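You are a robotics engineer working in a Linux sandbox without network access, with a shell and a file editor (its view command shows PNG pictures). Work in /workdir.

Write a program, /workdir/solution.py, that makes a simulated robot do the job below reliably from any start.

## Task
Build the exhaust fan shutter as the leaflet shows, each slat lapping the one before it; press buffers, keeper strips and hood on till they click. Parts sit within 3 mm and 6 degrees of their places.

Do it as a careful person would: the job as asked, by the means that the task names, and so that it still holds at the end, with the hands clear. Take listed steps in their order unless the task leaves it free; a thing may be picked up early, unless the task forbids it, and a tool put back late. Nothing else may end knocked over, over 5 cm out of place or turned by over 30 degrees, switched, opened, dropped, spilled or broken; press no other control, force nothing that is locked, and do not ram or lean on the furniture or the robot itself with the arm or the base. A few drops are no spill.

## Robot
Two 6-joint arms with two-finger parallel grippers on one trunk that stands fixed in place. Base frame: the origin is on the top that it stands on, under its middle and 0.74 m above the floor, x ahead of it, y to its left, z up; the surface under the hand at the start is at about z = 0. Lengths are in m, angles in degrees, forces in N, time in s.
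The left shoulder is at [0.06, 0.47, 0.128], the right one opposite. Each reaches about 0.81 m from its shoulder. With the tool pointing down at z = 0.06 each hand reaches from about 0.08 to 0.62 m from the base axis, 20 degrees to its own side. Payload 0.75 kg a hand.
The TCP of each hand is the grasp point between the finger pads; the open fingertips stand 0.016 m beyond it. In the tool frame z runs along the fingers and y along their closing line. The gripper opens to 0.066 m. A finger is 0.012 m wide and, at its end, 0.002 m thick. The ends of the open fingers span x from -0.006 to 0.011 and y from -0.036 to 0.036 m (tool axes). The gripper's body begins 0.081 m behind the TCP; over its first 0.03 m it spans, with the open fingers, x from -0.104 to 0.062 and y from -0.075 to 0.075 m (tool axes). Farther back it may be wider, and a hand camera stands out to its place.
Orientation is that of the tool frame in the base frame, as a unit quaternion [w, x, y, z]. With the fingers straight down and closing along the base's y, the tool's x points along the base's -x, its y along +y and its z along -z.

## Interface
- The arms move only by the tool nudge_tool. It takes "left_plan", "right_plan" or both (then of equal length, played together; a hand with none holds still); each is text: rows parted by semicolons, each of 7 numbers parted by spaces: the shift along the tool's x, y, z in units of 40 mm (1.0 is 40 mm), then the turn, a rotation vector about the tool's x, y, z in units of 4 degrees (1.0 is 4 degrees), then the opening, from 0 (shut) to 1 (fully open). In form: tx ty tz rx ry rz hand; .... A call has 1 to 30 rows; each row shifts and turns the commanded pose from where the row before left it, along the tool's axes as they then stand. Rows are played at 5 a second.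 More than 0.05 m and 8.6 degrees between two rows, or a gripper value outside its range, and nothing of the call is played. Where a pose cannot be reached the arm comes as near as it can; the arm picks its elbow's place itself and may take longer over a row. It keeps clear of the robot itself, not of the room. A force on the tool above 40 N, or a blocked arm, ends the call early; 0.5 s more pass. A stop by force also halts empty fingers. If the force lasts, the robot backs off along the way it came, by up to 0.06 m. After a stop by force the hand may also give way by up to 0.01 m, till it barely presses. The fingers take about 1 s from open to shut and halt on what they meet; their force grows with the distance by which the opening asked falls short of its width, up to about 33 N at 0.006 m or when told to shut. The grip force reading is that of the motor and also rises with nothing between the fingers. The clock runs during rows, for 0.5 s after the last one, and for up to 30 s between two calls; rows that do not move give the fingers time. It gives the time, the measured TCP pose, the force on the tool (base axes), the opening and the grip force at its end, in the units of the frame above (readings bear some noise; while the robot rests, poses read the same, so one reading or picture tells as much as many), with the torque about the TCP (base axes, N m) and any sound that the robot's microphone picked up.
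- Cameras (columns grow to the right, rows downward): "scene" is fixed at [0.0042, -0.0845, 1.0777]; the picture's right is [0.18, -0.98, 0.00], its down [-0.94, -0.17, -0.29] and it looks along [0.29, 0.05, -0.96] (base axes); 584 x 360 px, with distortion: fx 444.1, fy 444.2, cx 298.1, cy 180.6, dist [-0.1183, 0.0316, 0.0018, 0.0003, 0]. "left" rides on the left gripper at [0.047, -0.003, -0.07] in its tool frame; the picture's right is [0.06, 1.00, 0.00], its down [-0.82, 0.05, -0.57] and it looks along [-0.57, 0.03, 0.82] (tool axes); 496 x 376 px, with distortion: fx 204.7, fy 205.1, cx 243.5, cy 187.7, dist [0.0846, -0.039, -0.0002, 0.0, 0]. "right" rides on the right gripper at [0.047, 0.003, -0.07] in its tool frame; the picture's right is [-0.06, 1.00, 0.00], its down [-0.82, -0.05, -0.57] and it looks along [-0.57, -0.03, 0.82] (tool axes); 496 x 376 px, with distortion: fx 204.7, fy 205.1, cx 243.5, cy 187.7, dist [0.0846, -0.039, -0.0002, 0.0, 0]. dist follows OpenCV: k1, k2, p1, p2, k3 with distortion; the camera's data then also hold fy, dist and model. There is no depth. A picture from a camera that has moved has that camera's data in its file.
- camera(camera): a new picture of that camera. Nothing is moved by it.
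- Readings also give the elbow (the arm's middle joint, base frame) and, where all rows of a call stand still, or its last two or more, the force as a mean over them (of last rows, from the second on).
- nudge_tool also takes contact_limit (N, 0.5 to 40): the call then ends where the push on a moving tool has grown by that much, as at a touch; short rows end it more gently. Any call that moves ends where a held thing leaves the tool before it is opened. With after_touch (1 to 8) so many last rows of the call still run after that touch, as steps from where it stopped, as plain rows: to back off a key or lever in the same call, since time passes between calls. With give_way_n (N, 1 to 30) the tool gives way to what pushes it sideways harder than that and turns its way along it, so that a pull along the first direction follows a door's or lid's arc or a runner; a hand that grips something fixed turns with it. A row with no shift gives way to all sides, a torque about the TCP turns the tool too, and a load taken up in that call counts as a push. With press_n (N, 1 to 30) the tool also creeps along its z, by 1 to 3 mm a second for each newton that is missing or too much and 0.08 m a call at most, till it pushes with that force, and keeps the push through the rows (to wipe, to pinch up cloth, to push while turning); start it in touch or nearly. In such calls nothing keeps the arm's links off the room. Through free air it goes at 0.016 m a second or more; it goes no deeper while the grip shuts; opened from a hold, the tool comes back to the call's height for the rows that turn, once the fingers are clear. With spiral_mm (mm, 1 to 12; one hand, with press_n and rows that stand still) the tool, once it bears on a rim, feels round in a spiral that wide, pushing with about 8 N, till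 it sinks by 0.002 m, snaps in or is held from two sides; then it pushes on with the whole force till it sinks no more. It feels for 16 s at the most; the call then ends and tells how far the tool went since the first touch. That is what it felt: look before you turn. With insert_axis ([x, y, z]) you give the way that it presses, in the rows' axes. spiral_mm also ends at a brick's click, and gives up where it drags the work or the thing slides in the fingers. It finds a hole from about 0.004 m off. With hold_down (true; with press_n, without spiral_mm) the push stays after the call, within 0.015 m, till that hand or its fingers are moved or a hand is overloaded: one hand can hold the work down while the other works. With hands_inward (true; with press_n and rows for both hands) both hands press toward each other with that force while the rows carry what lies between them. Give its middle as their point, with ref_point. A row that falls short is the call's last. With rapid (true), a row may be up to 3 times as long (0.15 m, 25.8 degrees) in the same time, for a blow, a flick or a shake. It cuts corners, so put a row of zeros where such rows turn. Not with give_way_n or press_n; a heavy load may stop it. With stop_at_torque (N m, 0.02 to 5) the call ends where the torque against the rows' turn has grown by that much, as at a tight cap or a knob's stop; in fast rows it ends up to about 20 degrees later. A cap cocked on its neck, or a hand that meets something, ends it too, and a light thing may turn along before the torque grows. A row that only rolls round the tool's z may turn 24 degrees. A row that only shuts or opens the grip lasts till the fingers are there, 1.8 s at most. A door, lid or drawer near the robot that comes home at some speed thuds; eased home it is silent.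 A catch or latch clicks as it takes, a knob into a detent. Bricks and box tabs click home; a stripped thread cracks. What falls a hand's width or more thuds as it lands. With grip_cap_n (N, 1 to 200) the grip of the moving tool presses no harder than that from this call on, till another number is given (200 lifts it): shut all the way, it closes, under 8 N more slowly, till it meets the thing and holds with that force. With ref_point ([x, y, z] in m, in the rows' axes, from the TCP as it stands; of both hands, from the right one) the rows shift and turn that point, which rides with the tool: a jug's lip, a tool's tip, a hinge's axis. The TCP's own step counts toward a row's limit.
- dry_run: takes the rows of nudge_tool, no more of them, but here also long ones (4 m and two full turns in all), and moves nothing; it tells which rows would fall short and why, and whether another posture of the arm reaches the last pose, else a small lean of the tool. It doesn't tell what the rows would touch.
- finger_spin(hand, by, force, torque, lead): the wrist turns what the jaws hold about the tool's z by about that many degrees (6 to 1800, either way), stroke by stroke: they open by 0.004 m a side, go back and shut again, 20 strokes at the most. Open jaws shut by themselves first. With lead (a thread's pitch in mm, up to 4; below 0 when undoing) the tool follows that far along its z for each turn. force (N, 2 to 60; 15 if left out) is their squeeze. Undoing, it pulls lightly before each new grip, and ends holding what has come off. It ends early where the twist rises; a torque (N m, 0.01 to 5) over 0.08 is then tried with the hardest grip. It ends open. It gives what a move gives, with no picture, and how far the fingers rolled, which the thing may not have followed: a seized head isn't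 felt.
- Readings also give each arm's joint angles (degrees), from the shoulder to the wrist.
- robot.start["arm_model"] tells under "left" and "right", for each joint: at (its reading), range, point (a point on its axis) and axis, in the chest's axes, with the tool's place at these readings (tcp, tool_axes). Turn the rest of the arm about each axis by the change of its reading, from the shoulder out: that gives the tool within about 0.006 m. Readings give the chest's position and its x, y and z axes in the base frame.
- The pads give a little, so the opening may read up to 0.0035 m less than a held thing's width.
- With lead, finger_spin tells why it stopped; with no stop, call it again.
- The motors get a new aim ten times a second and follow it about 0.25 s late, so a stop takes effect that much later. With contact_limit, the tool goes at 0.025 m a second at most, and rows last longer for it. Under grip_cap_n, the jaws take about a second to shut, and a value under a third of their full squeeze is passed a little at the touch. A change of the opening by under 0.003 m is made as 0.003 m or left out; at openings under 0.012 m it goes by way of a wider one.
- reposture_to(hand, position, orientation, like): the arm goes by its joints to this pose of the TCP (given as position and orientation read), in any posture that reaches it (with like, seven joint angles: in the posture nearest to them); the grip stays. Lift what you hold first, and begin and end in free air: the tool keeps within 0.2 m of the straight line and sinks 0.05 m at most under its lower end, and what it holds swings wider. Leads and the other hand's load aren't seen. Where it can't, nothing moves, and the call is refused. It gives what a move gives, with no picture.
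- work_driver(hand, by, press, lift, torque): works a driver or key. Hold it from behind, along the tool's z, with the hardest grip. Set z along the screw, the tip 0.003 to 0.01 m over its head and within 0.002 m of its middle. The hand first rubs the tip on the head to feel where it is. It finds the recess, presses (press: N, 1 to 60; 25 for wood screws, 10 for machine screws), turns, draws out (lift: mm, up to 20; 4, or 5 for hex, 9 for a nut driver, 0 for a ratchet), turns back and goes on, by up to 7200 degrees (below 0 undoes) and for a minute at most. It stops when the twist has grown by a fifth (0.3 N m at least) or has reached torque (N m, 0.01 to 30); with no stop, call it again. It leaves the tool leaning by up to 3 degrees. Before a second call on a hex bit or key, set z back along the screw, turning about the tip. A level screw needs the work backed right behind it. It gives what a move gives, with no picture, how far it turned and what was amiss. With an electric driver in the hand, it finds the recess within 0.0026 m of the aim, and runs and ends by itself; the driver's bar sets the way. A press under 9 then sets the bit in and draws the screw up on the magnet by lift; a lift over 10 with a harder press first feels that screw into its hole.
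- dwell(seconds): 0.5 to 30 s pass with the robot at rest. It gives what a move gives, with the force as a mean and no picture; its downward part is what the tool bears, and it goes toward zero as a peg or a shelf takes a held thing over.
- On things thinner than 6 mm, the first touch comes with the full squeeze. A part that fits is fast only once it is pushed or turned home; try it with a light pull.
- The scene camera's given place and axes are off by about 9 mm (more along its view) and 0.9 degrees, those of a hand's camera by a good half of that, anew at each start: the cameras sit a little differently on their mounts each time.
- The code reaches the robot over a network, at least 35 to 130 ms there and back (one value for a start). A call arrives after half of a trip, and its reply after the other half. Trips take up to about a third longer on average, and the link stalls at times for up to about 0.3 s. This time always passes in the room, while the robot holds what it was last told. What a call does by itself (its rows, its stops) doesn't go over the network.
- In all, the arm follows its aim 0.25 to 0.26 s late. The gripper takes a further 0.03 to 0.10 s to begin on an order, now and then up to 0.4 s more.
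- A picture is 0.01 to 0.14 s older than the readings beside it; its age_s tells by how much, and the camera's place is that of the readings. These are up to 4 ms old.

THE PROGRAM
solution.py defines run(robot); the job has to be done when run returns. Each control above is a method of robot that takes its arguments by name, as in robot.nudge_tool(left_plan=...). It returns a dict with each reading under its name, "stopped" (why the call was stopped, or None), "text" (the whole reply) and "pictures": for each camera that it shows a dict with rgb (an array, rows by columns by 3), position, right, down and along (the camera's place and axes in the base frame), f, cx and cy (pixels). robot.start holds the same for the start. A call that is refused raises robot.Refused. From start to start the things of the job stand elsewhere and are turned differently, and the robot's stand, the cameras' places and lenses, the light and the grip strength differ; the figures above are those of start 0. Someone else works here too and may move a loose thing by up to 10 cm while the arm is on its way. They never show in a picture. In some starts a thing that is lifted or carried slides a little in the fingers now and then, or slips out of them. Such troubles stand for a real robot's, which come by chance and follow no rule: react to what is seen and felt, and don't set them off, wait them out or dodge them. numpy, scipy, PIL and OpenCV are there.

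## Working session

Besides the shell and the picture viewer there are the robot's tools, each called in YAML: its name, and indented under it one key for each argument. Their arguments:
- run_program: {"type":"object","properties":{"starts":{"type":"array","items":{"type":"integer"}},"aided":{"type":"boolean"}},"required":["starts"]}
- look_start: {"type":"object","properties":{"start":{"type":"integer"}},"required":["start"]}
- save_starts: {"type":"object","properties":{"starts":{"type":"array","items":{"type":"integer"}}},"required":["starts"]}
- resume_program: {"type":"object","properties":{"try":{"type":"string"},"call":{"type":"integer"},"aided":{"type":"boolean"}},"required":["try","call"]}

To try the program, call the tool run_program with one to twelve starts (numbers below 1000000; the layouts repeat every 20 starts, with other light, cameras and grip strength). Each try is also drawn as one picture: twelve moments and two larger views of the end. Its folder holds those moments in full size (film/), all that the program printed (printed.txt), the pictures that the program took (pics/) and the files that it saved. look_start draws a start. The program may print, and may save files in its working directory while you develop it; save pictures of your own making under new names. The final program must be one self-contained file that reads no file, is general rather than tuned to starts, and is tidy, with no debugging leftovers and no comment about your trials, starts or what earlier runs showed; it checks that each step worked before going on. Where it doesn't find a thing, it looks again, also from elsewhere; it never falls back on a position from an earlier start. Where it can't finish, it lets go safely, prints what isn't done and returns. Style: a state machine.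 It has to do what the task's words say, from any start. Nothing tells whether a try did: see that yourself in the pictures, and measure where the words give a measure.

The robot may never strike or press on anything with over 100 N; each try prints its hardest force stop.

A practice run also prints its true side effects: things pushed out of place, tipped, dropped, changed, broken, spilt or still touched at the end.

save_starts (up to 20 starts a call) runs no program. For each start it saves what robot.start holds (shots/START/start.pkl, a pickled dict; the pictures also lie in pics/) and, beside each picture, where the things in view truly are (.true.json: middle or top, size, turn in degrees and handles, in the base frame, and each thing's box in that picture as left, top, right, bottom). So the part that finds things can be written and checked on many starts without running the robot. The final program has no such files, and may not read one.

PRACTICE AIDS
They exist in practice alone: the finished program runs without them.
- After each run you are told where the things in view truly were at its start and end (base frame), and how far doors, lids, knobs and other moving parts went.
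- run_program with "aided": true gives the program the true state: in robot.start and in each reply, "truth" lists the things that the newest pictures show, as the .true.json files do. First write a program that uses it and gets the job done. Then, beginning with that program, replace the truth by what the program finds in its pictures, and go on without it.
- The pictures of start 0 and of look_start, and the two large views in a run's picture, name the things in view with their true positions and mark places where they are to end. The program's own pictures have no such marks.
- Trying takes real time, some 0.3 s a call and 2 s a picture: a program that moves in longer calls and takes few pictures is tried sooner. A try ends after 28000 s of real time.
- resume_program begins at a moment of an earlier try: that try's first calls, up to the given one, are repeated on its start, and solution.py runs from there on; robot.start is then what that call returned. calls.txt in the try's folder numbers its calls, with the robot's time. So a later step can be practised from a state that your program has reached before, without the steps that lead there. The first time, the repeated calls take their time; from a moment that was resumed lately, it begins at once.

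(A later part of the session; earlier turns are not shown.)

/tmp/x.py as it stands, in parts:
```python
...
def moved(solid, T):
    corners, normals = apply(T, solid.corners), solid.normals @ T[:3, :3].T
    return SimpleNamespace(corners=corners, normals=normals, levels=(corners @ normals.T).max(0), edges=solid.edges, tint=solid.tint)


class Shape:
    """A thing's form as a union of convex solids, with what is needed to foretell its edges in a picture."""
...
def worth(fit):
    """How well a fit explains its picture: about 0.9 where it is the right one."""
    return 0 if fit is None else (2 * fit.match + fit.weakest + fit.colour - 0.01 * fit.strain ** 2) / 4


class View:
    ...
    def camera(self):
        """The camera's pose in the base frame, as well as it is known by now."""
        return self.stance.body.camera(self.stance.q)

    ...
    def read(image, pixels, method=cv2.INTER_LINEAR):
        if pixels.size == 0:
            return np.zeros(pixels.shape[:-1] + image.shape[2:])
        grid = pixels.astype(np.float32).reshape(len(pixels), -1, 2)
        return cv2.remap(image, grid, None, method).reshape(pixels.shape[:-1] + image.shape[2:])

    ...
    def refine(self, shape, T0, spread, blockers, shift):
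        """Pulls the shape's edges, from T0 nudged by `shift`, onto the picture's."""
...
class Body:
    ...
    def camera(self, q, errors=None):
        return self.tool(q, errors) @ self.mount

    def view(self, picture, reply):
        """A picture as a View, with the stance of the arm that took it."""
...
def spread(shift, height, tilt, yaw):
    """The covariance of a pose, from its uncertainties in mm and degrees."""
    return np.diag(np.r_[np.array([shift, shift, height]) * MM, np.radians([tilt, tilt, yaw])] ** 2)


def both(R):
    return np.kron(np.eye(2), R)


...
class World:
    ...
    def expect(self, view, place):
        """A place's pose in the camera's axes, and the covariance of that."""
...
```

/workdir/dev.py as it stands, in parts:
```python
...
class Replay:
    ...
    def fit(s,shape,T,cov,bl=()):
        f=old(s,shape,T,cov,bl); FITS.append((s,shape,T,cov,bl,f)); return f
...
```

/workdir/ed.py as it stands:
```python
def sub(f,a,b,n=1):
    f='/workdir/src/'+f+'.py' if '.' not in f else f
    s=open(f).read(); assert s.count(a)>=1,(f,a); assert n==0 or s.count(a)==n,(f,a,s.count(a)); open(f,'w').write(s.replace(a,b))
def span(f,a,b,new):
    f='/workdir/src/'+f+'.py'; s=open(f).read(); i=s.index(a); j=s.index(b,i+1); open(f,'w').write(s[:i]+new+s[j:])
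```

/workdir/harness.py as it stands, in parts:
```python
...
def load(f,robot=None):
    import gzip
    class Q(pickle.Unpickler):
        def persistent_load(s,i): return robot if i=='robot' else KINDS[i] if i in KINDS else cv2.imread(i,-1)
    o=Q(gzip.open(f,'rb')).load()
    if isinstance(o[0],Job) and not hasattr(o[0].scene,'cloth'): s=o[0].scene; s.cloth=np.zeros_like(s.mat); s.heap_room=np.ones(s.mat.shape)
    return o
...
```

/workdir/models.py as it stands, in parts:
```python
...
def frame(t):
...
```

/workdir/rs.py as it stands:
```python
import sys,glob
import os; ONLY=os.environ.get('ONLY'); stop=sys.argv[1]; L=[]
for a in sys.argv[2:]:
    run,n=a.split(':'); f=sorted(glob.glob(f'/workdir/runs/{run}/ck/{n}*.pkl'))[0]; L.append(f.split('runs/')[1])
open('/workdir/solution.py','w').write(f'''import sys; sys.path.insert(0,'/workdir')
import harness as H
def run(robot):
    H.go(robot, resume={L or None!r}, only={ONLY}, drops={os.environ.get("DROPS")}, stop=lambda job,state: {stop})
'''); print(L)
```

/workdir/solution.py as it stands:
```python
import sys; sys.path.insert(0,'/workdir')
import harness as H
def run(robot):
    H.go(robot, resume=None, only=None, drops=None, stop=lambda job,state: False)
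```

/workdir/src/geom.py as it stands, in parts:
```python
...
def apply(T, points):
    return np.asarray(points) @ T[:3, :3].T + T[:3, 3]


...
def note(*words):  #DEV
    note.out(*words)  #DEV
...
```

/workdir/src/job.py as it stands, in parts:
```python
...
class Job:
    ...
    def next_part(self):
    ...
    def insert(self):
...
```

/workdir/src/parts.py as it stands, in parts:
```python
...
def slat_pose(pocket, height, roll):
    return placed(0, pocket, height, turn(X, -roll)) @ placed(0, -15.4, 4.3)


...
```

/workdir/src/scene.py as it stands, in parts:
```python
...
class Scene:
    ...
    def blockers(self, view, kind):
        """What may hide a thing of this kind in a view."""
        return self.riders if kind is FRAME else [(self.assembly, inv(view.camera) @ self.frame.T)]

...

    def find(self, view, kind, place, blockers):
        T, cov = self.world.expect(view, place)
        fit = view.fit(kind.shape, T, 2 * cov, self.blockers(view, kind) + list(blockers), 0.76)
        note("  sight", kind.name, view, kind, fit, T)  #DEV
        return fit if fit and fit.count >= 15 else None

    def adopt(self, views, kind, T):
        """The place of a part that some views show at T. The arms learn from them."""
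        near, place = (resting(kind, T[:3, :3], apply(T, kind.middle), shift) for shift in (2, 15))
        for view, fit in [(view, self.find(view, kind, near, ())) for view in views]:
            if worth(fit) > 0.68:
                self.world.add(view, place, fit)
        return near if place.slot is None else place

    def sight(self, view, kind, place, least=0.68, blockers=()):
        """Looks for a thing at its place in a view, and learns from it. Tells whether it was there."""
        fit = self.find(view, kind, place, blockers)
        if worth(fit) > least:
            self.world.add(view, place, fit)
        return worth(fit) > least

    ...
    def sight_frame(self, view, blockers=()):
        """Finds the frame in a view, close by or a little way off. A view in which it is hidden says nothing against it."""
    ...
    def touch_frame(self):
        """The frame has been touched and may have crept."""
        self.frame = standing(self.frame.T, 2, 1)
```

```bash
cd /workdir; cat > t55.py <<'E'
from harness import *
import glob,sys
note.out=lambda *w:None
IDX=int(sys.argv[1])
for run in sys.argv[2:]:
    cks=sorted(glob.glob(f'runs/{run}/ck/*.pkl'))
    for i,ck in enumerate(cks):
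        if not ck.endswith('insert.pkl'): continue
        job,_=load(ck)
        if len(job.scene.seated)!=IDX: continue
        n0=int(ck.split('/')[-1][:4]); n1=min([int(c.split('/')[-1][:4]) for c in cks if int(c.split('/')[-1][:4])>n0]+[9999])
        print('==',run,n0); s=job.scene; kind=job.kind; seen=set()
        for f in sorted(glob.glob(f'runs/{run}/dbg/*.pkl'),key=lambda f:int(f.split('/')[-1].split('_')[1])):
            n=int(f.split('/')[-1][:4])
            if not n0<n<=n1: continue
            if 'held' in f or 'slid' in f: held=load(f)[1][1].T
            elif 'sight' in f and n not in seen:
                seen.add(n); v,(k,fit,T)=load(f); v.stance.body=job.hand
                E,cov=job.world.expect(v,s.frame)
                if np.linalg.norm(gap(E,T)[:3])>0.012: continue
                axes=both(v.camera[:3,:3].T); cov=2*cov+axes@spread(1.5,0.2,0.05,0.7)@axes.T
                out=[]
                for shape,bl in((FRAME.shape,s.riders),(s.assembly,[])):
                    g=v.fit(shape,E,cov,bl+[(kind.shape,held)],0.76)
                    if g is None: out.append('none'); continue
                    off=(apply(inv(g.T)@held,kind.ends)-apply(job.target,kind.ends))*1e3
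                    out.append('W%.2f n%3d %s'%(worth(g),g.count,off.round(1).ravel()[[0,1,4,2]]))
                off=(apply(inv(E)@held,kind.ends)-apply(job.target,kind.ends))*1e3
                print(n,'dead %-26s'%off.round(1).ravel()[[0,1,4,2]],'| frame %-38s | all %s'%tuple(out))
E
python t55.py 10 037_start109 037_start112 037_start115 037_start200 037_start217 037_start203 029_start6 2>&1 | cut -c1-150
```

```text
== 037_start109 667
669 dead [ -0.6 -29.7 -29.9  36.1]  | frame W0.93 n 45 [ -0.5 -29.9 -30.6  35.5]   | all W0.86 n444 [ -0.3 -29.6 -29.8  35.1]
673 dead [-0.2  0.6  0.6 11.4]      | frame W0.94 n 35 [-0.4  0.7  0.6 10.6]       | all W0.79 n393 [-1.6  0.5 -0.2 10.3]
680 dead [-0.3  0.1  0.2  0.3]      | frame W0.98 n 35 [-0.1  0.1  0.2 -0.3]       | all W0.81 n360 [ 0.  -0.1  0.  -0.8]
== 037_start112 615
617 dead [  1.7 -29.6 -30.2  38.6]  | frame W0.91 n 67 [  2.4 -28.7 -29.2  38.9]   | all W0.86 n506 [  2.7 -28.2 -29.   38.9]
626 dead [ 0.5  0.3  0.1 10.9]      | frame W0.92 n 74 [ 0.8  0.8  0.6 11.1]       | all W0.76 n374 [ 1.   1.1  0.6 11.3]
633 dead [-1.2  1.   0.8 12.6]      | frame W0.94 n 73 [-0.6  1.1  1.1 12.5]       | all W0.76 n366 [-0.4  1.3  1.1 12.9]
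640 dead [-0.6  0.3  0.  11.3]      | frame W0.93 n 73 [ 0.1  0.8  0.5 11.1]       | all W0.76 n371 [ 0.5  0.8  0.5 11.4]
648 dead [-0.7 -0.  -0.   0.8]      | frame W0.93 n 77 [0.2 0.5 0.5 0.9]           | all W0.79 n364 [0.4 0.6 0.5 1.2]
== 037_start115 647
649 dead [ -0.1 -28.4 -28.4  34.2]  | frame W0.95 n 84 [  0.  -28.6 -28.7  34.5]   | all W0.89 n645 [ -0.2 -28.4 -28.2  34. ]
656 dead [ 0.2  0.1  0.2 12.2]      | frame W0.98 n 72 [ 0.4 -0.1 -0.  12.1]       | all W0.86 n502 [ 0.2 -0.1  0.2 12.1]
664 dead [-0.3 -0.3 -0.5  1.2]      | frame W0.90 n 47 [-0.3 -0.4 -0.4  1.6]       | all W0.83 n463 [-0.4 -0.3 -0.2  1.3]
== 037_start200 605
607 dead [  0.5 -29.6 -29.5  37.5]  | frame W0.96 n 81 [  0.3 -29.5 -29.4  37.8]   | all W0.89 n620 [  0.5 -29.3 -29.1  37.2]
623 dead [-0.2 -0.3 -0.9 11.8]      | frame W0.99 n 39 [-0.5 -0.2 -0.5 11.4]       | all W0.83 n412 [-0.3 -0.3 -0.6 11.6]
626 dead [ 0.   0.2  0.2 12. ]      | frame W0.95 n 44 [-0.2  0.3  0.4 11.7]       | all W0.81 n415 [-0.   0.1  0.3 12.2]
636 dead [ 0.3 -0.2  0.   2.4]      | frame W0.92 n 45 [0.1 0.1 0.3 1.9]           | all W0.79 n380 [0.2 0.  0.3 2.3]
== 037_start217 583
585 dead [  1.3 -31.3 -30.8  31.5]  | frame W0.89 n109 [  1.3 -31.5 -30.9  31.7]   | all W0.81 n725 [  1.1 -31.5 -30.9  31.5]
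614 dead [-0.4  1.7  1.5 11.3]      | frame W0.91 n 45 [-0.5  1.6  1.6 11. ]       | all W0.67 n476 [-0.2  1.5  1.6 11.1]
621 dead [-0.2  1.4  0.5 10.7]      | frame W0.90 n 41 [-0.6  1.6  0.8 10.9]       | all W0.66 n468 [-0.2  1.3  0.2 11.1]
628 dead [-0.   0.4 -0.1  2.7]      | frame W0.93 n 48 [0.7 0.7 0.3 3.1]           | all W0.66 n463 [0.2 0.5 0.2 2.8]
== 037_start203 647
649 dead [ -0.8 -28.4 -28.2  38.6]  | frame W0.83 n 78 [ -0.2 -29.3 -28.2  38.7]   | all W0.87 n464 [ -0.  -28.4 -27.9  38.3]
658 dead [-0.4  0.3  0.3 12.8]      | frame W0.78 n 37 [-0.5  0.3  0.1 12.9]       | all W0.79 n294 [-0.8  0.1 -0.  13.1]
665 dead [-0.9 -0.  -0.   9.7]      | frame W0.88 n 45 [-1.1 -0.2 -0.2  9.7]       | all W0.75 n289 [ 3.8 -0.3 -0.3  7.8]
669 dead [-1.2  1.6  1.5 10.1]      | frame W0.84 n 36 [-1.3  1.3  1.3  8.4]       | all W0.75 n270 [-0.2  1.4  1.2  9.8]
678 dead [-4.9  3.8  0.5  9.7]      | frame W0.77 n 19 [-0.2  4.2  0.4  9.8]       | all W0.77 n312 [-4.4  3.2  0.3  9.4]
685 dead [-4.8  4.9  1.1  9.9]      | frame W0.74 n 43 [-4.   2.6  1.1 10.3]       | all W0.77 n297 [-4.3  4.7  0.9  9.6]
692 dead [-0.7  3.6  1.5 11.8]      | frame W0.78 n 22 [-2.   4.2  1.3 11.8]       | all W0.80 n256 [-1.1  3.3  1.1 12. ]
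696 dead [-1.   4.   1.2  8.9]      | frame W0.72 n 18 [0.6 4.9 0.9 9. ]           | all W0.76 n244 [-1.8  3.6  0.6  9.2]
== 037_start203 734
737 dead [ -3.7 -31.5 -31.7  35.7]  | frame W0.75 n112 [ -4.1 -31.9 -32.4  35.2]   | all W0.77 n545 [ -4.1 -32.1 -32.5  35.6]
745 dead [ 0.8  0.4  0.4 11.2]      | frame W0.73 n 75 [ 0.6  5.4  5.7 11.1]       | all W0.68 n371 [ 0.3 -0.6 -0.5 10.8]
752 dead [-0.2 -4.8 -4.6  9.9]      | frame W0.86 n 61 [ 0.1 -5.2 -4.7  9.7]       | all W0.75 n301 [-0.2 -5.3 -4.9  9.7]
759 dead [-1.7 -1.3 -1.7 11.4]      | frame W0.86 n 48 [-1.4 -1.6 -2.  11.5]       | all W0.75 n341 [-1.8 -1.8 -2.4 11.5]
764 dead [-1.6  1.5  1.2  9.1]      | frame W0.72 n 69 [-1.6  7.2  7.  11.4]       | all W0.63 n345 [-1.5  0.4  0.3  9.1]
770 dead [-0.3 -5.1 -5.  10.9]      | frame W0.89 n 57 [ 0.1 -5.6 -5.2 10.9]       | all W0.73 n312 [-0.3 -5.7 -5.4 10.8]
777 dead [-1.8 -0.9 -0.9 12.6]      | frame W0.84 n 47 [-1.8 -1.3 -1.1 13. ]       | all W0.74 n325 [-2.2 -1.7 -1.6 12.6]
784 dead [ 0.7  0.1  0.2 14.1]      | frame W0.63 n 34 [ 0.2 -0.6 -1.7 14.2]       | all W0.71 n360 [ 0.3 -0.8 -0.7 13.5]
796 dead [-0.2  0.1 -0.5  2.4]      | frame W0.58 n 34 [-0.2 -0.6 -0.5  1.9]       | all W0.62 n320 [-0.6 -0.9 -1.4  2.6]
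804 dead [ 1.1 -3.2 -3.6  9.1]      | frame W0.90 n 64 [ 1.2 -3.5 -3.6  8.9]       | all W0.76 n321 [ 0.8 -3.7 -3.9  9.5]
806 dead [ 0.3 -4.3 -4.5 10.2]      | frame W0.95 n 58 [ 0.2 -4.5 -4.6 10.3]       | all W0.78 n308 [ 0.1 -4.5 -4.7 10.3]
810 dead [-0.1 -2.6 -3.1  7. ]      | frame W0.94 n 61 [-0.3 -2.9 -3.3  6.7]       | all W0.76 n334 [-0.5 -3.  -3.6  6.9]
819 dead [ 1.5 -5.8 -2.  10.5]      | frame W0.95 n 63 [ 1.1 -6.1 -2.3 10.3]       | all W0.81 n350 [ 1.1 -6.2 -2.4 10.4]
822 dead [ 0.2 -5.7 -2.8  9.5]      | frame W0.90 n 66 [ 0.2 -5.9 -2.8  9.1]       | all W0.81 n340 [ 0.  -6.  -3.   9.2]
831 dead [ 2.4 -5.2 -3.5 10.9]      | frame W0.93 n 63 [ 2.4 -5.5 -3.5 10.6]       | all W0.81 n323 [ 2.3 -5.5 -3.5 10.7]
== 037_start203 869
871 dead [ -3.3 -30.8 -31.5  34.4]  | frame W0.77 n120 [ -2.3 -35.3 -34.5  34.6]   | all W0.73 n564 [ -2.2 -35.  -34.1  34.3]
875 dead [-1.   2.9  2.  10.3]      | frame W0.73 n 80 [ 0.8  3.9  4.4 10.8]       | all W0.78 n357 [ 0.5 -1.7 -1.1 10.3]
882 dead [-2.5  3.5  2.4  9.8]      | frame W0.79 n 69 [-3.6  4.5  1.2  9.5]       | all W0.76 n346 [-0.8 -1.  -0.6  9.9]
889 dead [-1.5  3.   1.4 10.3]      | frame W0.88 n 66 [ 0.  -1.4 -1.5 10.3]       | all W0.78 n352 [ 0.2 -1.5 -1.6 10.5]
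897 dead [-2.1  5.6  3.3  5.3]      | frame W0.83 n 71 [-0.8  6.4  5.5  5.7]       | all W0.60 n333 [-0.5  0.6  0.1  5.6]
905 dead [-1.8  0.  -0.6 10.9]      | frame W0.85 n 99 [ 1.4 -4.7 -3.7 11.2]       | all W0.78 n320 [ 0.1 -4.6 -3.6 10.8]
912 dead [-1.8  2.2  0.8 13.4]      | frame W0.69 n 45 [-2.6  3.8  1.8 12.5]       | all W0.75 n315 [-0.  -2.4 -2.3 13.1]
919 dead [-2.4  5.   2.6 17.6]      | frame W0.83 n 50 [-0.5  0.7 -0.5 17.9]       | all W0.73 n327 [-0.7  0.2 -0.6 17.3]
926 dead [ 7.2  5.5  4.7 17.7]      | frame W0.65 n 36 [10.3  5.5  6.3 17.5]       | all W0.71 n320 [ 8.6  0.7  1.1 18. ]
955 dead [-3.4  1.4  0.5 15.8]      | frame none                                   | all W0.65 n246 [-0.6 -3.4 -2.5 16.8]
962 dead [-4.1  3.7  2.  19.2]      | frame none                                   | all W0.81 n208 [-3.3  0.2 -0.6 19.8]
977 dead [-2.5  3.1  1.6 16.9]      | frame W0.77 n118 [-0.4 -1.7 -1.4 14.7]       | all W0.86 n389 [-0.6 -1.7 -1.4 16.8]
983 dead [-1.8  4.5  2.3 17. ]      | frame W0.87 n123 [ 1.4 -0.5 -1.  16.7]       | all W0.84 n407 [ 0.  -0.5 -0.9 16.9]
992 dead [-1.3  5.   3.   3. ]      | frame W0.76 n 82 [0.7 0.7 0.6 2.8]           | all W0.77 n405 [ 0.7 -0.1 -0.2  3.6]
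== 029_start6 717
720 dead [ -0.8 -30.4 -30.5  37.9]  | frame W0.79 n105 [ -0.4 -30.8 -31.2  37.4]   | all W0.75 n603 [ -1.  -30.7 -30.8  38. ]
729 dead [ 0.2 -0.4 -0.1 11. ]      | frame W0.75 n 83 [ 2.9 -0.8  0.2 11.7]       | all W0.66 n369 [ 0.  -1.3 -1.4 11.1]
733 dead [-0.5  1.1  1.2 12.3]      | frame W0.68 n 72 [ 1.8  0.6  1.4 12.1]       | all W0.66 n351 [-0.6  0.3 -0.1 12.4]
742 dead [-0.  -4.  -3.5 10.1]      | frame W0.90 n 76 [ 0.3 -4.4 -3.8 10.1]       | all W0.77 n361 [-0.  -4.6 -4.2 10.3]
749 dead [-2.  -1.8 -2.2 11.8]      | frame W0.71 n 34 [-4.2 -2.2 -2.8 10.8]       | all W0.73 n362 [-2.1 -2.4 -3.1 11.7]
756 dead [-2.  -2.2 -3.9 10.9]      | frame W0.92 n 57 [-1.7 -2.7 -4.3 11. ]       | all W0.75 n352 [-1.9 -2.9 -4.6 11.1]
760 dead [-3.2 -0.1 -1.8  8.5]      | frame W0.77 n 43 [-0.8 -0.3 -1.   8.2]       | all W0.64 n347 [-3.1 -1.1 -2.8  8.3]
767 dead [ 0.3  1.   0.4 12. ]      | frame W0.88 n 48 [ 0.8  0.8  0.4 11.8]       | all W0.65 n386 [ 0.3  0.2 -0.7 11.9]
773 dead [-0.7  0.7  0.7  9.2]      | frame W0.79 n 95 [1.1 0.4 0.8 9. ]           | all W0.69 n363 [-0.6 -0.  -0.2  9.4]
778 dead [-1.5  0.3 -0.1 10.6]      | frame W0.66 n 38 [-1.   0.2 -0.  10.8]       | all W0.65 n340 [-1.4 -0.4 -1.1 10.5]
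783 dead [-1.3 -0.1 -0.1 11.2]      | frame W0.83 n 43 [-1.  -0.3 -0.2 10.9]       | all W0.64 n350 [-1.4 -0.9 -1.3 11.1]
790 dead [-0.8 -1.9 -1.8 12.3]      | frame W0.93 n 43 [-0.2 -2.2 -2.  12.2]       | all W0.73 n364 [-0.7 -2.8 -3.2 12.2]
797 dead [-0.6 -0.7 -0.6  2.3]      | frame W0.88 n 42 [-0.1 -0.7 -0.3  2.3]       | all W0.64 n325 [-0.6 -1.4 -1.7  2.3]
```

```bash
cd /workdir; cat > t56.py <<'E'
from harness import *
import glob,sys
note.out=lambda *w:None
R=[]
for run in sys.argv[1:]:
    cks=sorted(glob.glob(f'runs/{run}/ck/*next_part.pkl'))
    for ck in cks[-3:]:
        job,_=load(ck); s=job.scene
        if len(s.seated)<9: continue
        n0=int(ck.split('/')[-1][:4])
        for f in glob.glob(f'runs/{run}/dbg/*sight.pkl'):
            n=int(f.split('/')[-1][:4])
            if not n0<n<=n0+3: continue
            v,(k,fit,T)=load(f)
            if k is not FRAME or worth(fit)<0.85: continue
            for i in range(3,8):
                others=Shape(FRAME.solids+[moved(so,at) for j,(p,at) in enumerate(s.seated) if j!=i for so in p.solids])
                P=fit.T@SEATS[i].T; ax=both(fit.T[:3,:3])
                cov=ax@np.diag(np.r_[1*MM,1*MM,1.5*MM,np.radians([4,0.2,0.3])]**2)@ax.T
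                g=v.fit(SLAT.shape,P,cov,[(others,fit.T)],0.8)
                if worth(g)<0.75: continue
                F=inv(fit.T)@g.T; d=(apply(F,np.array([[0,15.4,-4.3],[0,-18.4,7],[0,-18.4,-3.1]])*MM)-apply(SEATS[i].T,np.array([[0,15.4,-4.3],[0,-18.4,7],[0,-18.4,-3.1]])*MM))*1e3
                R.append([i,worth(g),d[0,0],d[0,1],d[0,2],d[1,1],d[1,2],np.degrees(gap(F,SEATS[i].T)[3])])
R=np.array(R)
print('i n W x  pin y z  lip y z  roll')
for i in range(3,8):
    r=R[R[:,0]==i]; print(i,len(r),np.median(r[:,1:],0),r[:,2:].std(0))
E
python t56.py 037_start{109,112,115,200,203,217} 030_start{0,10,16} 029_start{2,3,5,6,7,8}
```

```text
i n W x  pin y z  lip y z  roll
3 17 [ 0.94 -0.04  0.17 -0.13  0.33  0.23 -1.  ] [0.53 0.61 1.47 0.89 1.12 2.94]
4 17 [ 0.91 -0.06 -0.02 -2.89  1.99  0.86 -5.84] [0.33 0.33 1.21 0.79 0.62 2.89]
5 16 [ 0.91  0.18 -0.06 -2.11  1.3   1.02 -5.62] [0.52 0.35 1.24 0.7  0.66 2.68]
6 16 [ 0.92 -0.06 -0.6  -1.07  0.9   1.35 -4.15] [0.57 0.52 1.86 1.72 2.13 6.65]
7 17 [ 0.88 -0.06 -0.81  0.07  0.21  0.51 -0.74] [0.91 0.63 1.16 1.37 2.03 5.33]
```

```bash
cd /workdir; cat > p6.py <<'E'
from ed import *
span('scene',"    def find(self","    def adopt(",'''    def find(self, view, kind, place, blockers):
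        T, cov = self.world.expect(view, place)
        fit = view.fit(kind.shape, T, 2 * cov, self.blockers(view, kind) + list(blockers), 0.76)
        note("  sight", kind.name, view, kind, fit, T)  #DEV
        if fit and kind is FRAME and fit.count < 130 and len(self.seated) > 5:
            # Where little of the frame itself shows, what is seated in it tells whether the right edges were taken.
            whole = max(view.fit(self.assembly, T, 2 * cov, blockers), view.refine(self.assembly, T, 2 * cov, blockers, gap(fit.T, T)), key=worth)
            ahead = apply(inv(fit.T), T[2, 3] * np.array([[0, -0.4, 1], [0, 0.4, 1]]))
            if whole and np.abs(apply(whole.T, ahead) - apply(fit.T, ahead)).max() > 1.3 * MM:
                fit = whole
                note("  whole", kind.name, view, kind, fit, T)  #DEV
        return fit if fit and fit.count >= 15 else None

''')
E
cat > t57.py <<'E'
from harness import *
import glob,sys
note.out=lambda *w:None
IDX=int(sys.argv[1])
for run in sys.argv[2:]:
    cks=sorted(glob.glob(f'runs/{run}/ck/*.pkl'))
    for i,ck in enumerate(cks):
        if not ck.endswith('insert.pkl'): continue
        job,_=load(ck)
        if len(job.scene.seated)!=IDX: continue
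        n0=int(ck.split('/')[-1][:4]); n1=min([int(c.split('/')[-1][:4]) for c in cks if int(c.split('/')[-1][:4])>n0]+[9999])
        print('==',run,n0); s=job.scene; kind=job.kind; seen=set()
        log=open(f'runs/{run}/detail.txt').read().split('\n')
        for f in sorted(glob.glob(f'runs/{run}/dbg/*.pkl'),key=lambda f:int(f.split('/')[-1].split('_')[1])):
            n=int(f.split('/')[-1][:4])
            if not n0<n<=n1: continue
            if 'held' in f or 'slid' in f: held=load(f)[1][1].T
            elif 'sight' in f and n not in seen:
                seen.add(n); v,(k,fit,T)=load(f); v.stance.body=job.hand
                if any(l.startswith(f'{n-1} ') and 'lower' in l for l in log): s.touch_frame(); mark='T'
                else: mark=' '
                k0=len(job.world.sightings); ok=s.sight_frame(v,[(kind.shape,held)])
                g=job.world.sightings[-1][2] if len(job.world.sightings)>k0 else None
                off=(apply(inv(s.frame.T)@v.camera@held,kind.ends)-apply(job.target,kind.ends))*1e3
                old=[l for l in log if l.startswith(f'{n} ') and ' off ' in l]
                print(n,mark,ok,'W%.2f n%3d'%(worth(g),g.count) if g else '   -      ','%-28s'%off.round(1).ravel()[[0,1,4,2]],old[0].split('off')[1] if old else '')
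E
python p6.py; python t57.py 10 037_start203 029_start6 037_start109 037_start217 2>&1 | cut -c1-150
```

```text
== 037_start203 647
649   True W0.82 n 78 [ -0.6 -28.7 -28.2  38.6]     [[-0.6, -28.7, 38.6], [-0.6, -28.2, 38.7]]
658   True W0.80 n293 [-0.3  0.   0.2 12.8]         [[0.7, -0.0, 12.6], [0.7, 0.1, 12.9]]
665   True W0.87 n 44 [-0.9 -0.3 -0.2  9.7]         [[-0.1, -0.4, 9.5], [-0.1, -0.2, 10.6]]
669 T True W0.72 n284 [-1.3  1.3  1.3 10. ]         [[2.8, -1.9, 9.8], [2.9, 1.0, 10.7]]
678   True W0.74 n329 [-5.   3.5  0.3  9.6]         [[-0.1, -0.7, 9.1], [-0.1, -0.1, 9.8]]
685   True W0.76 n312 [-4.9  4.6  0.8  9.8]         [[-4.0, 2.3, 9.6], [-4.0, 1.0, 10.1]]
692   True W0.82 n 23 [-1.1  3.4  1.3 11.7]         [[0.1, -0.4, 11.7], [0.1, 0.9, 11.8]]
696 T True W0.73 n 26 [-2.8  4.3  1.   8.9]         [[27.4, 3.8, 8.7], [27.5, 1.0, 6.7]]
== 037_start203 734
737   True W0.75 n111 [ -4.  -31.7 -31.9  35.6]     [[-4.0, -31.7, 35.6], [-4.0, -31.9, 35.6]]
745   True W0.68 n376 [ 0.3 -0.7 -0.6 11.1]         [[0.6, 5.3, 11.1], [0.6, 5.5, 11.7]]
752   True W0.85 n 61 [-0.3 -5.6 -5.2  9.8]         [[0.5, -2.8, 9.7], [0.5, -2.4, 11.7]]
759   True W0.90 n 59 [-1.6 -2.  -2.2 11.3]         [[-0.1, -1.8, 11.3], [-0.1, -2.1, 11.0]]
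764 T True W0.64 n344 [-1.5  0.5  0.3  9.1]         [[-1.2, 6.7, 9.3], [-1.2, 6.5, 9.6]]
770   True W0.88 n 57 [-0.1 -5.8 -5.5 10.8]         [[0.2, -4.0, 10.9], [0.2, -4.1, 10.9]]
777   True W0.84 n 54 [-1.6 -1.6 -1.4 12.6]         [[-2.0, -1.6, 12.6], [-2.0, -1.6, 13.3]]
784   True W0.71 n321 [ 0.8 -0.7 -0.4 14. ]         [[0.7, -0.3, 14.1], [0.7, 0.1, 13.9]]
796 T True W0.62 n322 [-0.5 -0.9 -1.3  2.4]         [[-0.3, 4.8, 2.5], [-0.3, 4.4, 3.3]]
804   True W0.92 n 62 [ 0.9 -3.9 -4.1  9.1]         [[1.8, 1.8, 9.1], [1.8, 1.6, 11.3]]
806   True W0.94 n 57 [ 0.1 -4.8 -4.8 10.2]         [[0.9, 1.1, 10.0], [0.9, 1.2, 10.5]]
810 T True W0.93 n 60 [-0.3 -3.  -3.3  6.9]         [[-1.9, 2.6, 6.7], [-1.8, -1.7, 8.8]]
819   True W0.95 n 62 [ 1.2 -6.2 -2.3 10.4]         [[-0.2, -0.4, 10.3], [-0.2, -0.4, 9.5]]
822 T True W0.91 n 66 [ 0.1 -6.  -2.9  9.4]         [[-2.5, 0.0, 9.3], [-2.5, 0.9, 9.3]]
831   True W0.94 n 63 [ 2.3 -5.5 -3.6 10.7]        
== 037_start203 869
871   True W0.73 n120 [ -2.5 -33.7 -33.5  34.5]     [[-2.5, -33.7, 34.5], [-2.5, -33.5, 33.2]]
875   True W0.84 n 73 [ 0.6 -1.1 -0.7 10.3]         [[0.6, -1.1, 10.3], [0.6, -0.7, 11.1]]
882   True W0.87 n 64 [-0.7 -0.6 -0.4  9.9]         [[-0.7, -0.6, 9.9], [-0.7, -0.4, 11.8]]
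889   True W0.87 n 71 [ 0.3 -1.3 -1.4 10.4]         [[0.3, -1.3, 10.4], [0.3, -1.4, 11.5]]
897 T True W0.61 n324 [-0.5  0.6 -0.   5.3]         [[-0.3, 5.7, 5.2], [-0.3, 4.8, 3.0]]
905   True W0.86 n 71 [-0.1 -4.8 -3.7 10.9]         [[0.7, -2.5, 10.9], [0.7, -1.6, 13.3]]
912   True W0.90 n 66 [ 0.  -2.5 -2.3 13.4]         [[0.6, -1.6, 13.4], [0.6, -1.5, 12.5]]
919   True W0.92 n 34 [-0.2  0.7  0.5 17.6]         [[-0.1, 1.0, 17.6], [0.0, 0.0, 13.5]]
926   True W0.72 n 25 [ 9.4  0.9  2.1 17.7]         [[9.4, 0.7, 17.7], [9.6, 1.7, 11.4]]
955   True W0.96 n 27 [-1.  -3.  -2.  15.8]         [[-0.5, -3.2, 15.9], [-0.5, -2.4, 17.8]]
962   True    -       [-1.7 -0.8 -0.5 19.2]         [[-1.0, -1.1, 19.1], [-1.0, -0.7, 18.8]]
977   True W0.96 n 91 [-0.2 -1.5 -1.1 16.8]         [[-0.3, -1.7, 16.8], [-0.3, -1.3, 17.2]]
983   True W0.95 n123 [ 0.5 -0.2 -0.5 16.9]         [[0.3, -0.5, 16.9], [0.3, -0.8, 17.1]]
992 T True W0.95 n 64 [0.9 0.2 0.2 2.9]             [[1.0, 0.3, 2.9], [1.0, 0.5, 4.1]]
== 029_start6 717
720   True W0.81 n106 [ -0.6 -30.6 -30.9  37.9]     [[-0.6, -30.6, 37.9], [-0.4, -30.9, 33.2]]
729   True W0.65 n369 [ 0.3 -1.  -0.9 11. ]         [[0.5, -0.6, 11.0], [0.5, -0.3, 11.8]]
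733 T True W0.65 n355 [-0.7  0.3 -0.1 12.3]         [[-0.6, 6.3, 12.7], [-0.6, 5.6, 13.1]]
742   True W0.89 n 74 [ 0.1 -4.7 -4.4 10.1]         [[2.1, -3.0, 10.2], [2.1, -1.8, 9.0]]
749   True W0.72 n348 [-2.  -2.4 -3.  11.8]         [[0.8, -1.2, 11.8], [0.9, -0.1, 11.2]]
756   True W0.92 n 58 [-1.9 -2.8 -4.6 11. ]         [[1.1, -1.8, 11.0], [1.1, -1.6, 9.9]]
760 T True W0.66 n344 [-3.1 -1.  -2.7  8.5]         [[-2.6, -0.5, 8.4], [-2.6, -1.8, 9.1]]
767   True W0.88 n 47 [ 0.6  0.4 -0.1 12. ]         [[0.9, 0.8, 12.0], [0.9, 0.4, 11.7]]
773 T True W0.67 n366 [-0.6  0.  -0.2  9.3]         [[-0.1, 0.7, 9.3], [-0.1, 0.9, 9.2]]
778   True W0.66 n 39 [-1.2 -0.1 -0.5 10.7]         [[-0.9, 0.3, 10.6], [-0.9, 0.2, 10.8]]
783   True W0.83 n 43 [-1.  -0.5 -0.5 11.2]         [[-0.8, -0.2, 11.1], [-0.8, -0.0, 11.5]]
790   True W0.92 n 43 [-0.4 -2.3 -2.2 12.3]         [[-0.3, -2.1, 12.2], [-0.3, -1.9, 12.5]]
797 T True W0.91 n 45 [-0.2 -0.8 -0.7  2.3]         [[-0.2, -0.9, 2.2], [-0.2, -0.9, 2.6]]
== 037_start109 667
669   True W0.93 n 45 [ -0.6 -29.7 -30.1  36. ]     [[-0.6, -29.7, 36.0], [-0.6, -30.1, 36.8]]
673   True W0.94 n 35 [-0.3  0.6  0.4 11.1]         [[-0.3, 0.6, 11.1], [-0.3, 0.4, 11.6]]
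680 T True W0.98 n 35 [-0.2  0.1  0.1  0. ]         [[-0.2, 0.1, 0.0], [-0.2, 0.1, 1.7]]
== 037_start217 583
585   True W0.89 n109 [  1.3 -31.4 -30.9  31.5]     [[1.3, -31.4, 31.5], [1.3, -30.9, 31.0]]
614   True W0.91 n 46 [-0.4  1.6  1.5 11.3]         [[-0.4, 1.6, 11.2], [-0.4, 1.6, 12.2]]
621   True W0.91 n 46 [-0.2  1.4  0.5 10.7]         [[-0.4, 1.5, 10.6], [-0.4, 0.7, 11.0]]
628 T True W0.91 n 49 [0.6 0.7 0.3 2.7]             [[0.5, 0.7, 2.7], [0.5, 0.3, 2.6]]
```

```bash
cd /workdir; cat > t58.py <<'E'
from harness import *
import glob,sys
note.out=lambda *w:None
V=[]
for run in '037_start203 029_start6 037_start109 037_start217 037_start112 037_start115 037_start200 029_start2 029_start3 030_start16'.split():
    cks=sorted(glob.glob(f'runs/{run}/ck/*insert.pkl'))
    for ck in cks[::-1]:
        job,_=load(ck)
        if len(job.scene.seated)!=10: break
        n0=int(ck.split('/')[-1][:4]); seen=set()
        for f in sorted(glob.glob(f'runs/{run}/dbg/*.pkl'),key=lambda f:int(f.split('/')[-1].split('_')[1])):
            n=int(f.split('/')[-1][:4])
            if not n0<n<=n0+25: continue
            if 'held' in f or 'slid' in f: held=load(f)[1][1].T
            elif 'sight' in f and n not in seen:
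                seen.add(n); v,(k,fit,T)=load(f)
                if k is FRAME and worth(fit)>0.86: V.append((v,fit.T,held,job.scene.seated))
print(len(V))
for first,rest,dy in ((4,4,0),(4,6,0),(5,7,0),(4.5,5.5,0),(4.5,5.5,0.4),(4.5,5.5,-0.4),(3,3,0),(6,8,0)):
    W=[];D=[]
    for v,T,held,seated in V:
        se=[(p,slat_pose(POCKETS[i-3]+dy,28,first if i==3 else rest) if p is SLAT else at) for i,(p,at) in enumerate(seated)]
        sh=Shape(FRAME.solids+[moved(so,at) for p,at in se for so in p.solids]); ax=both(T[:3,:3])
        g=v.refine(sh,T,ax@spread(1,0.5,0.2,0.5)@ax.T,[(HOOD.shape,held)],np.zeros(6)); W.append(worth(g))
        D.append((apply(inv(g.T)@held,HOOD.middle)-apply(inv(T)@held,HOOD.middle))*1e3)
    print(first,rest,dy,np.round([np.mean(W),np.min(W)],3),np.mean(D,0),np.std(D,0))
E
python t58.py
```

```text
23
4 4 0 [0.8  0.69] [ 0.09 -0.02  0.01] [0.27 0.39 0.31]
4 6 0 [0.79 0.68] [ 0.1  -0.    0.17] [0.29 0.34 0.34]
5 7 0 [0.79 0.69] [0.1  0.03 0.25] [0.28 0.32 0.33]
4.5 5.5 0 [0.8  0.68] [0.08 0.   0.13] [0.28 0.36 0.33]
4.5 5.5 0.4 [0.8  0.69] [ 0.04  0.12 -0.04] [0.3  0.3  0.32]
4.5 5.5 -0.4 [0.79 0.65] [ 0.1  -0.12  0.3 ] [0.31 0.39 0.32]
3 3 0 [0.79 0.71] [ 0.08 -0.05 -0.08] [0.27 0.38 0.33]
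6 8 0 [0.77 0.66] [0.1  0.02 0.33] [0.31 0.31 0.33]
```

```bash
cd /workdir; python rs.py False; free -m
```

```text
[]
               total        used        free      shared  buff/cache   available
Mem:            3984         528        3079          13         668        3456
Swap:              0           0           0
```

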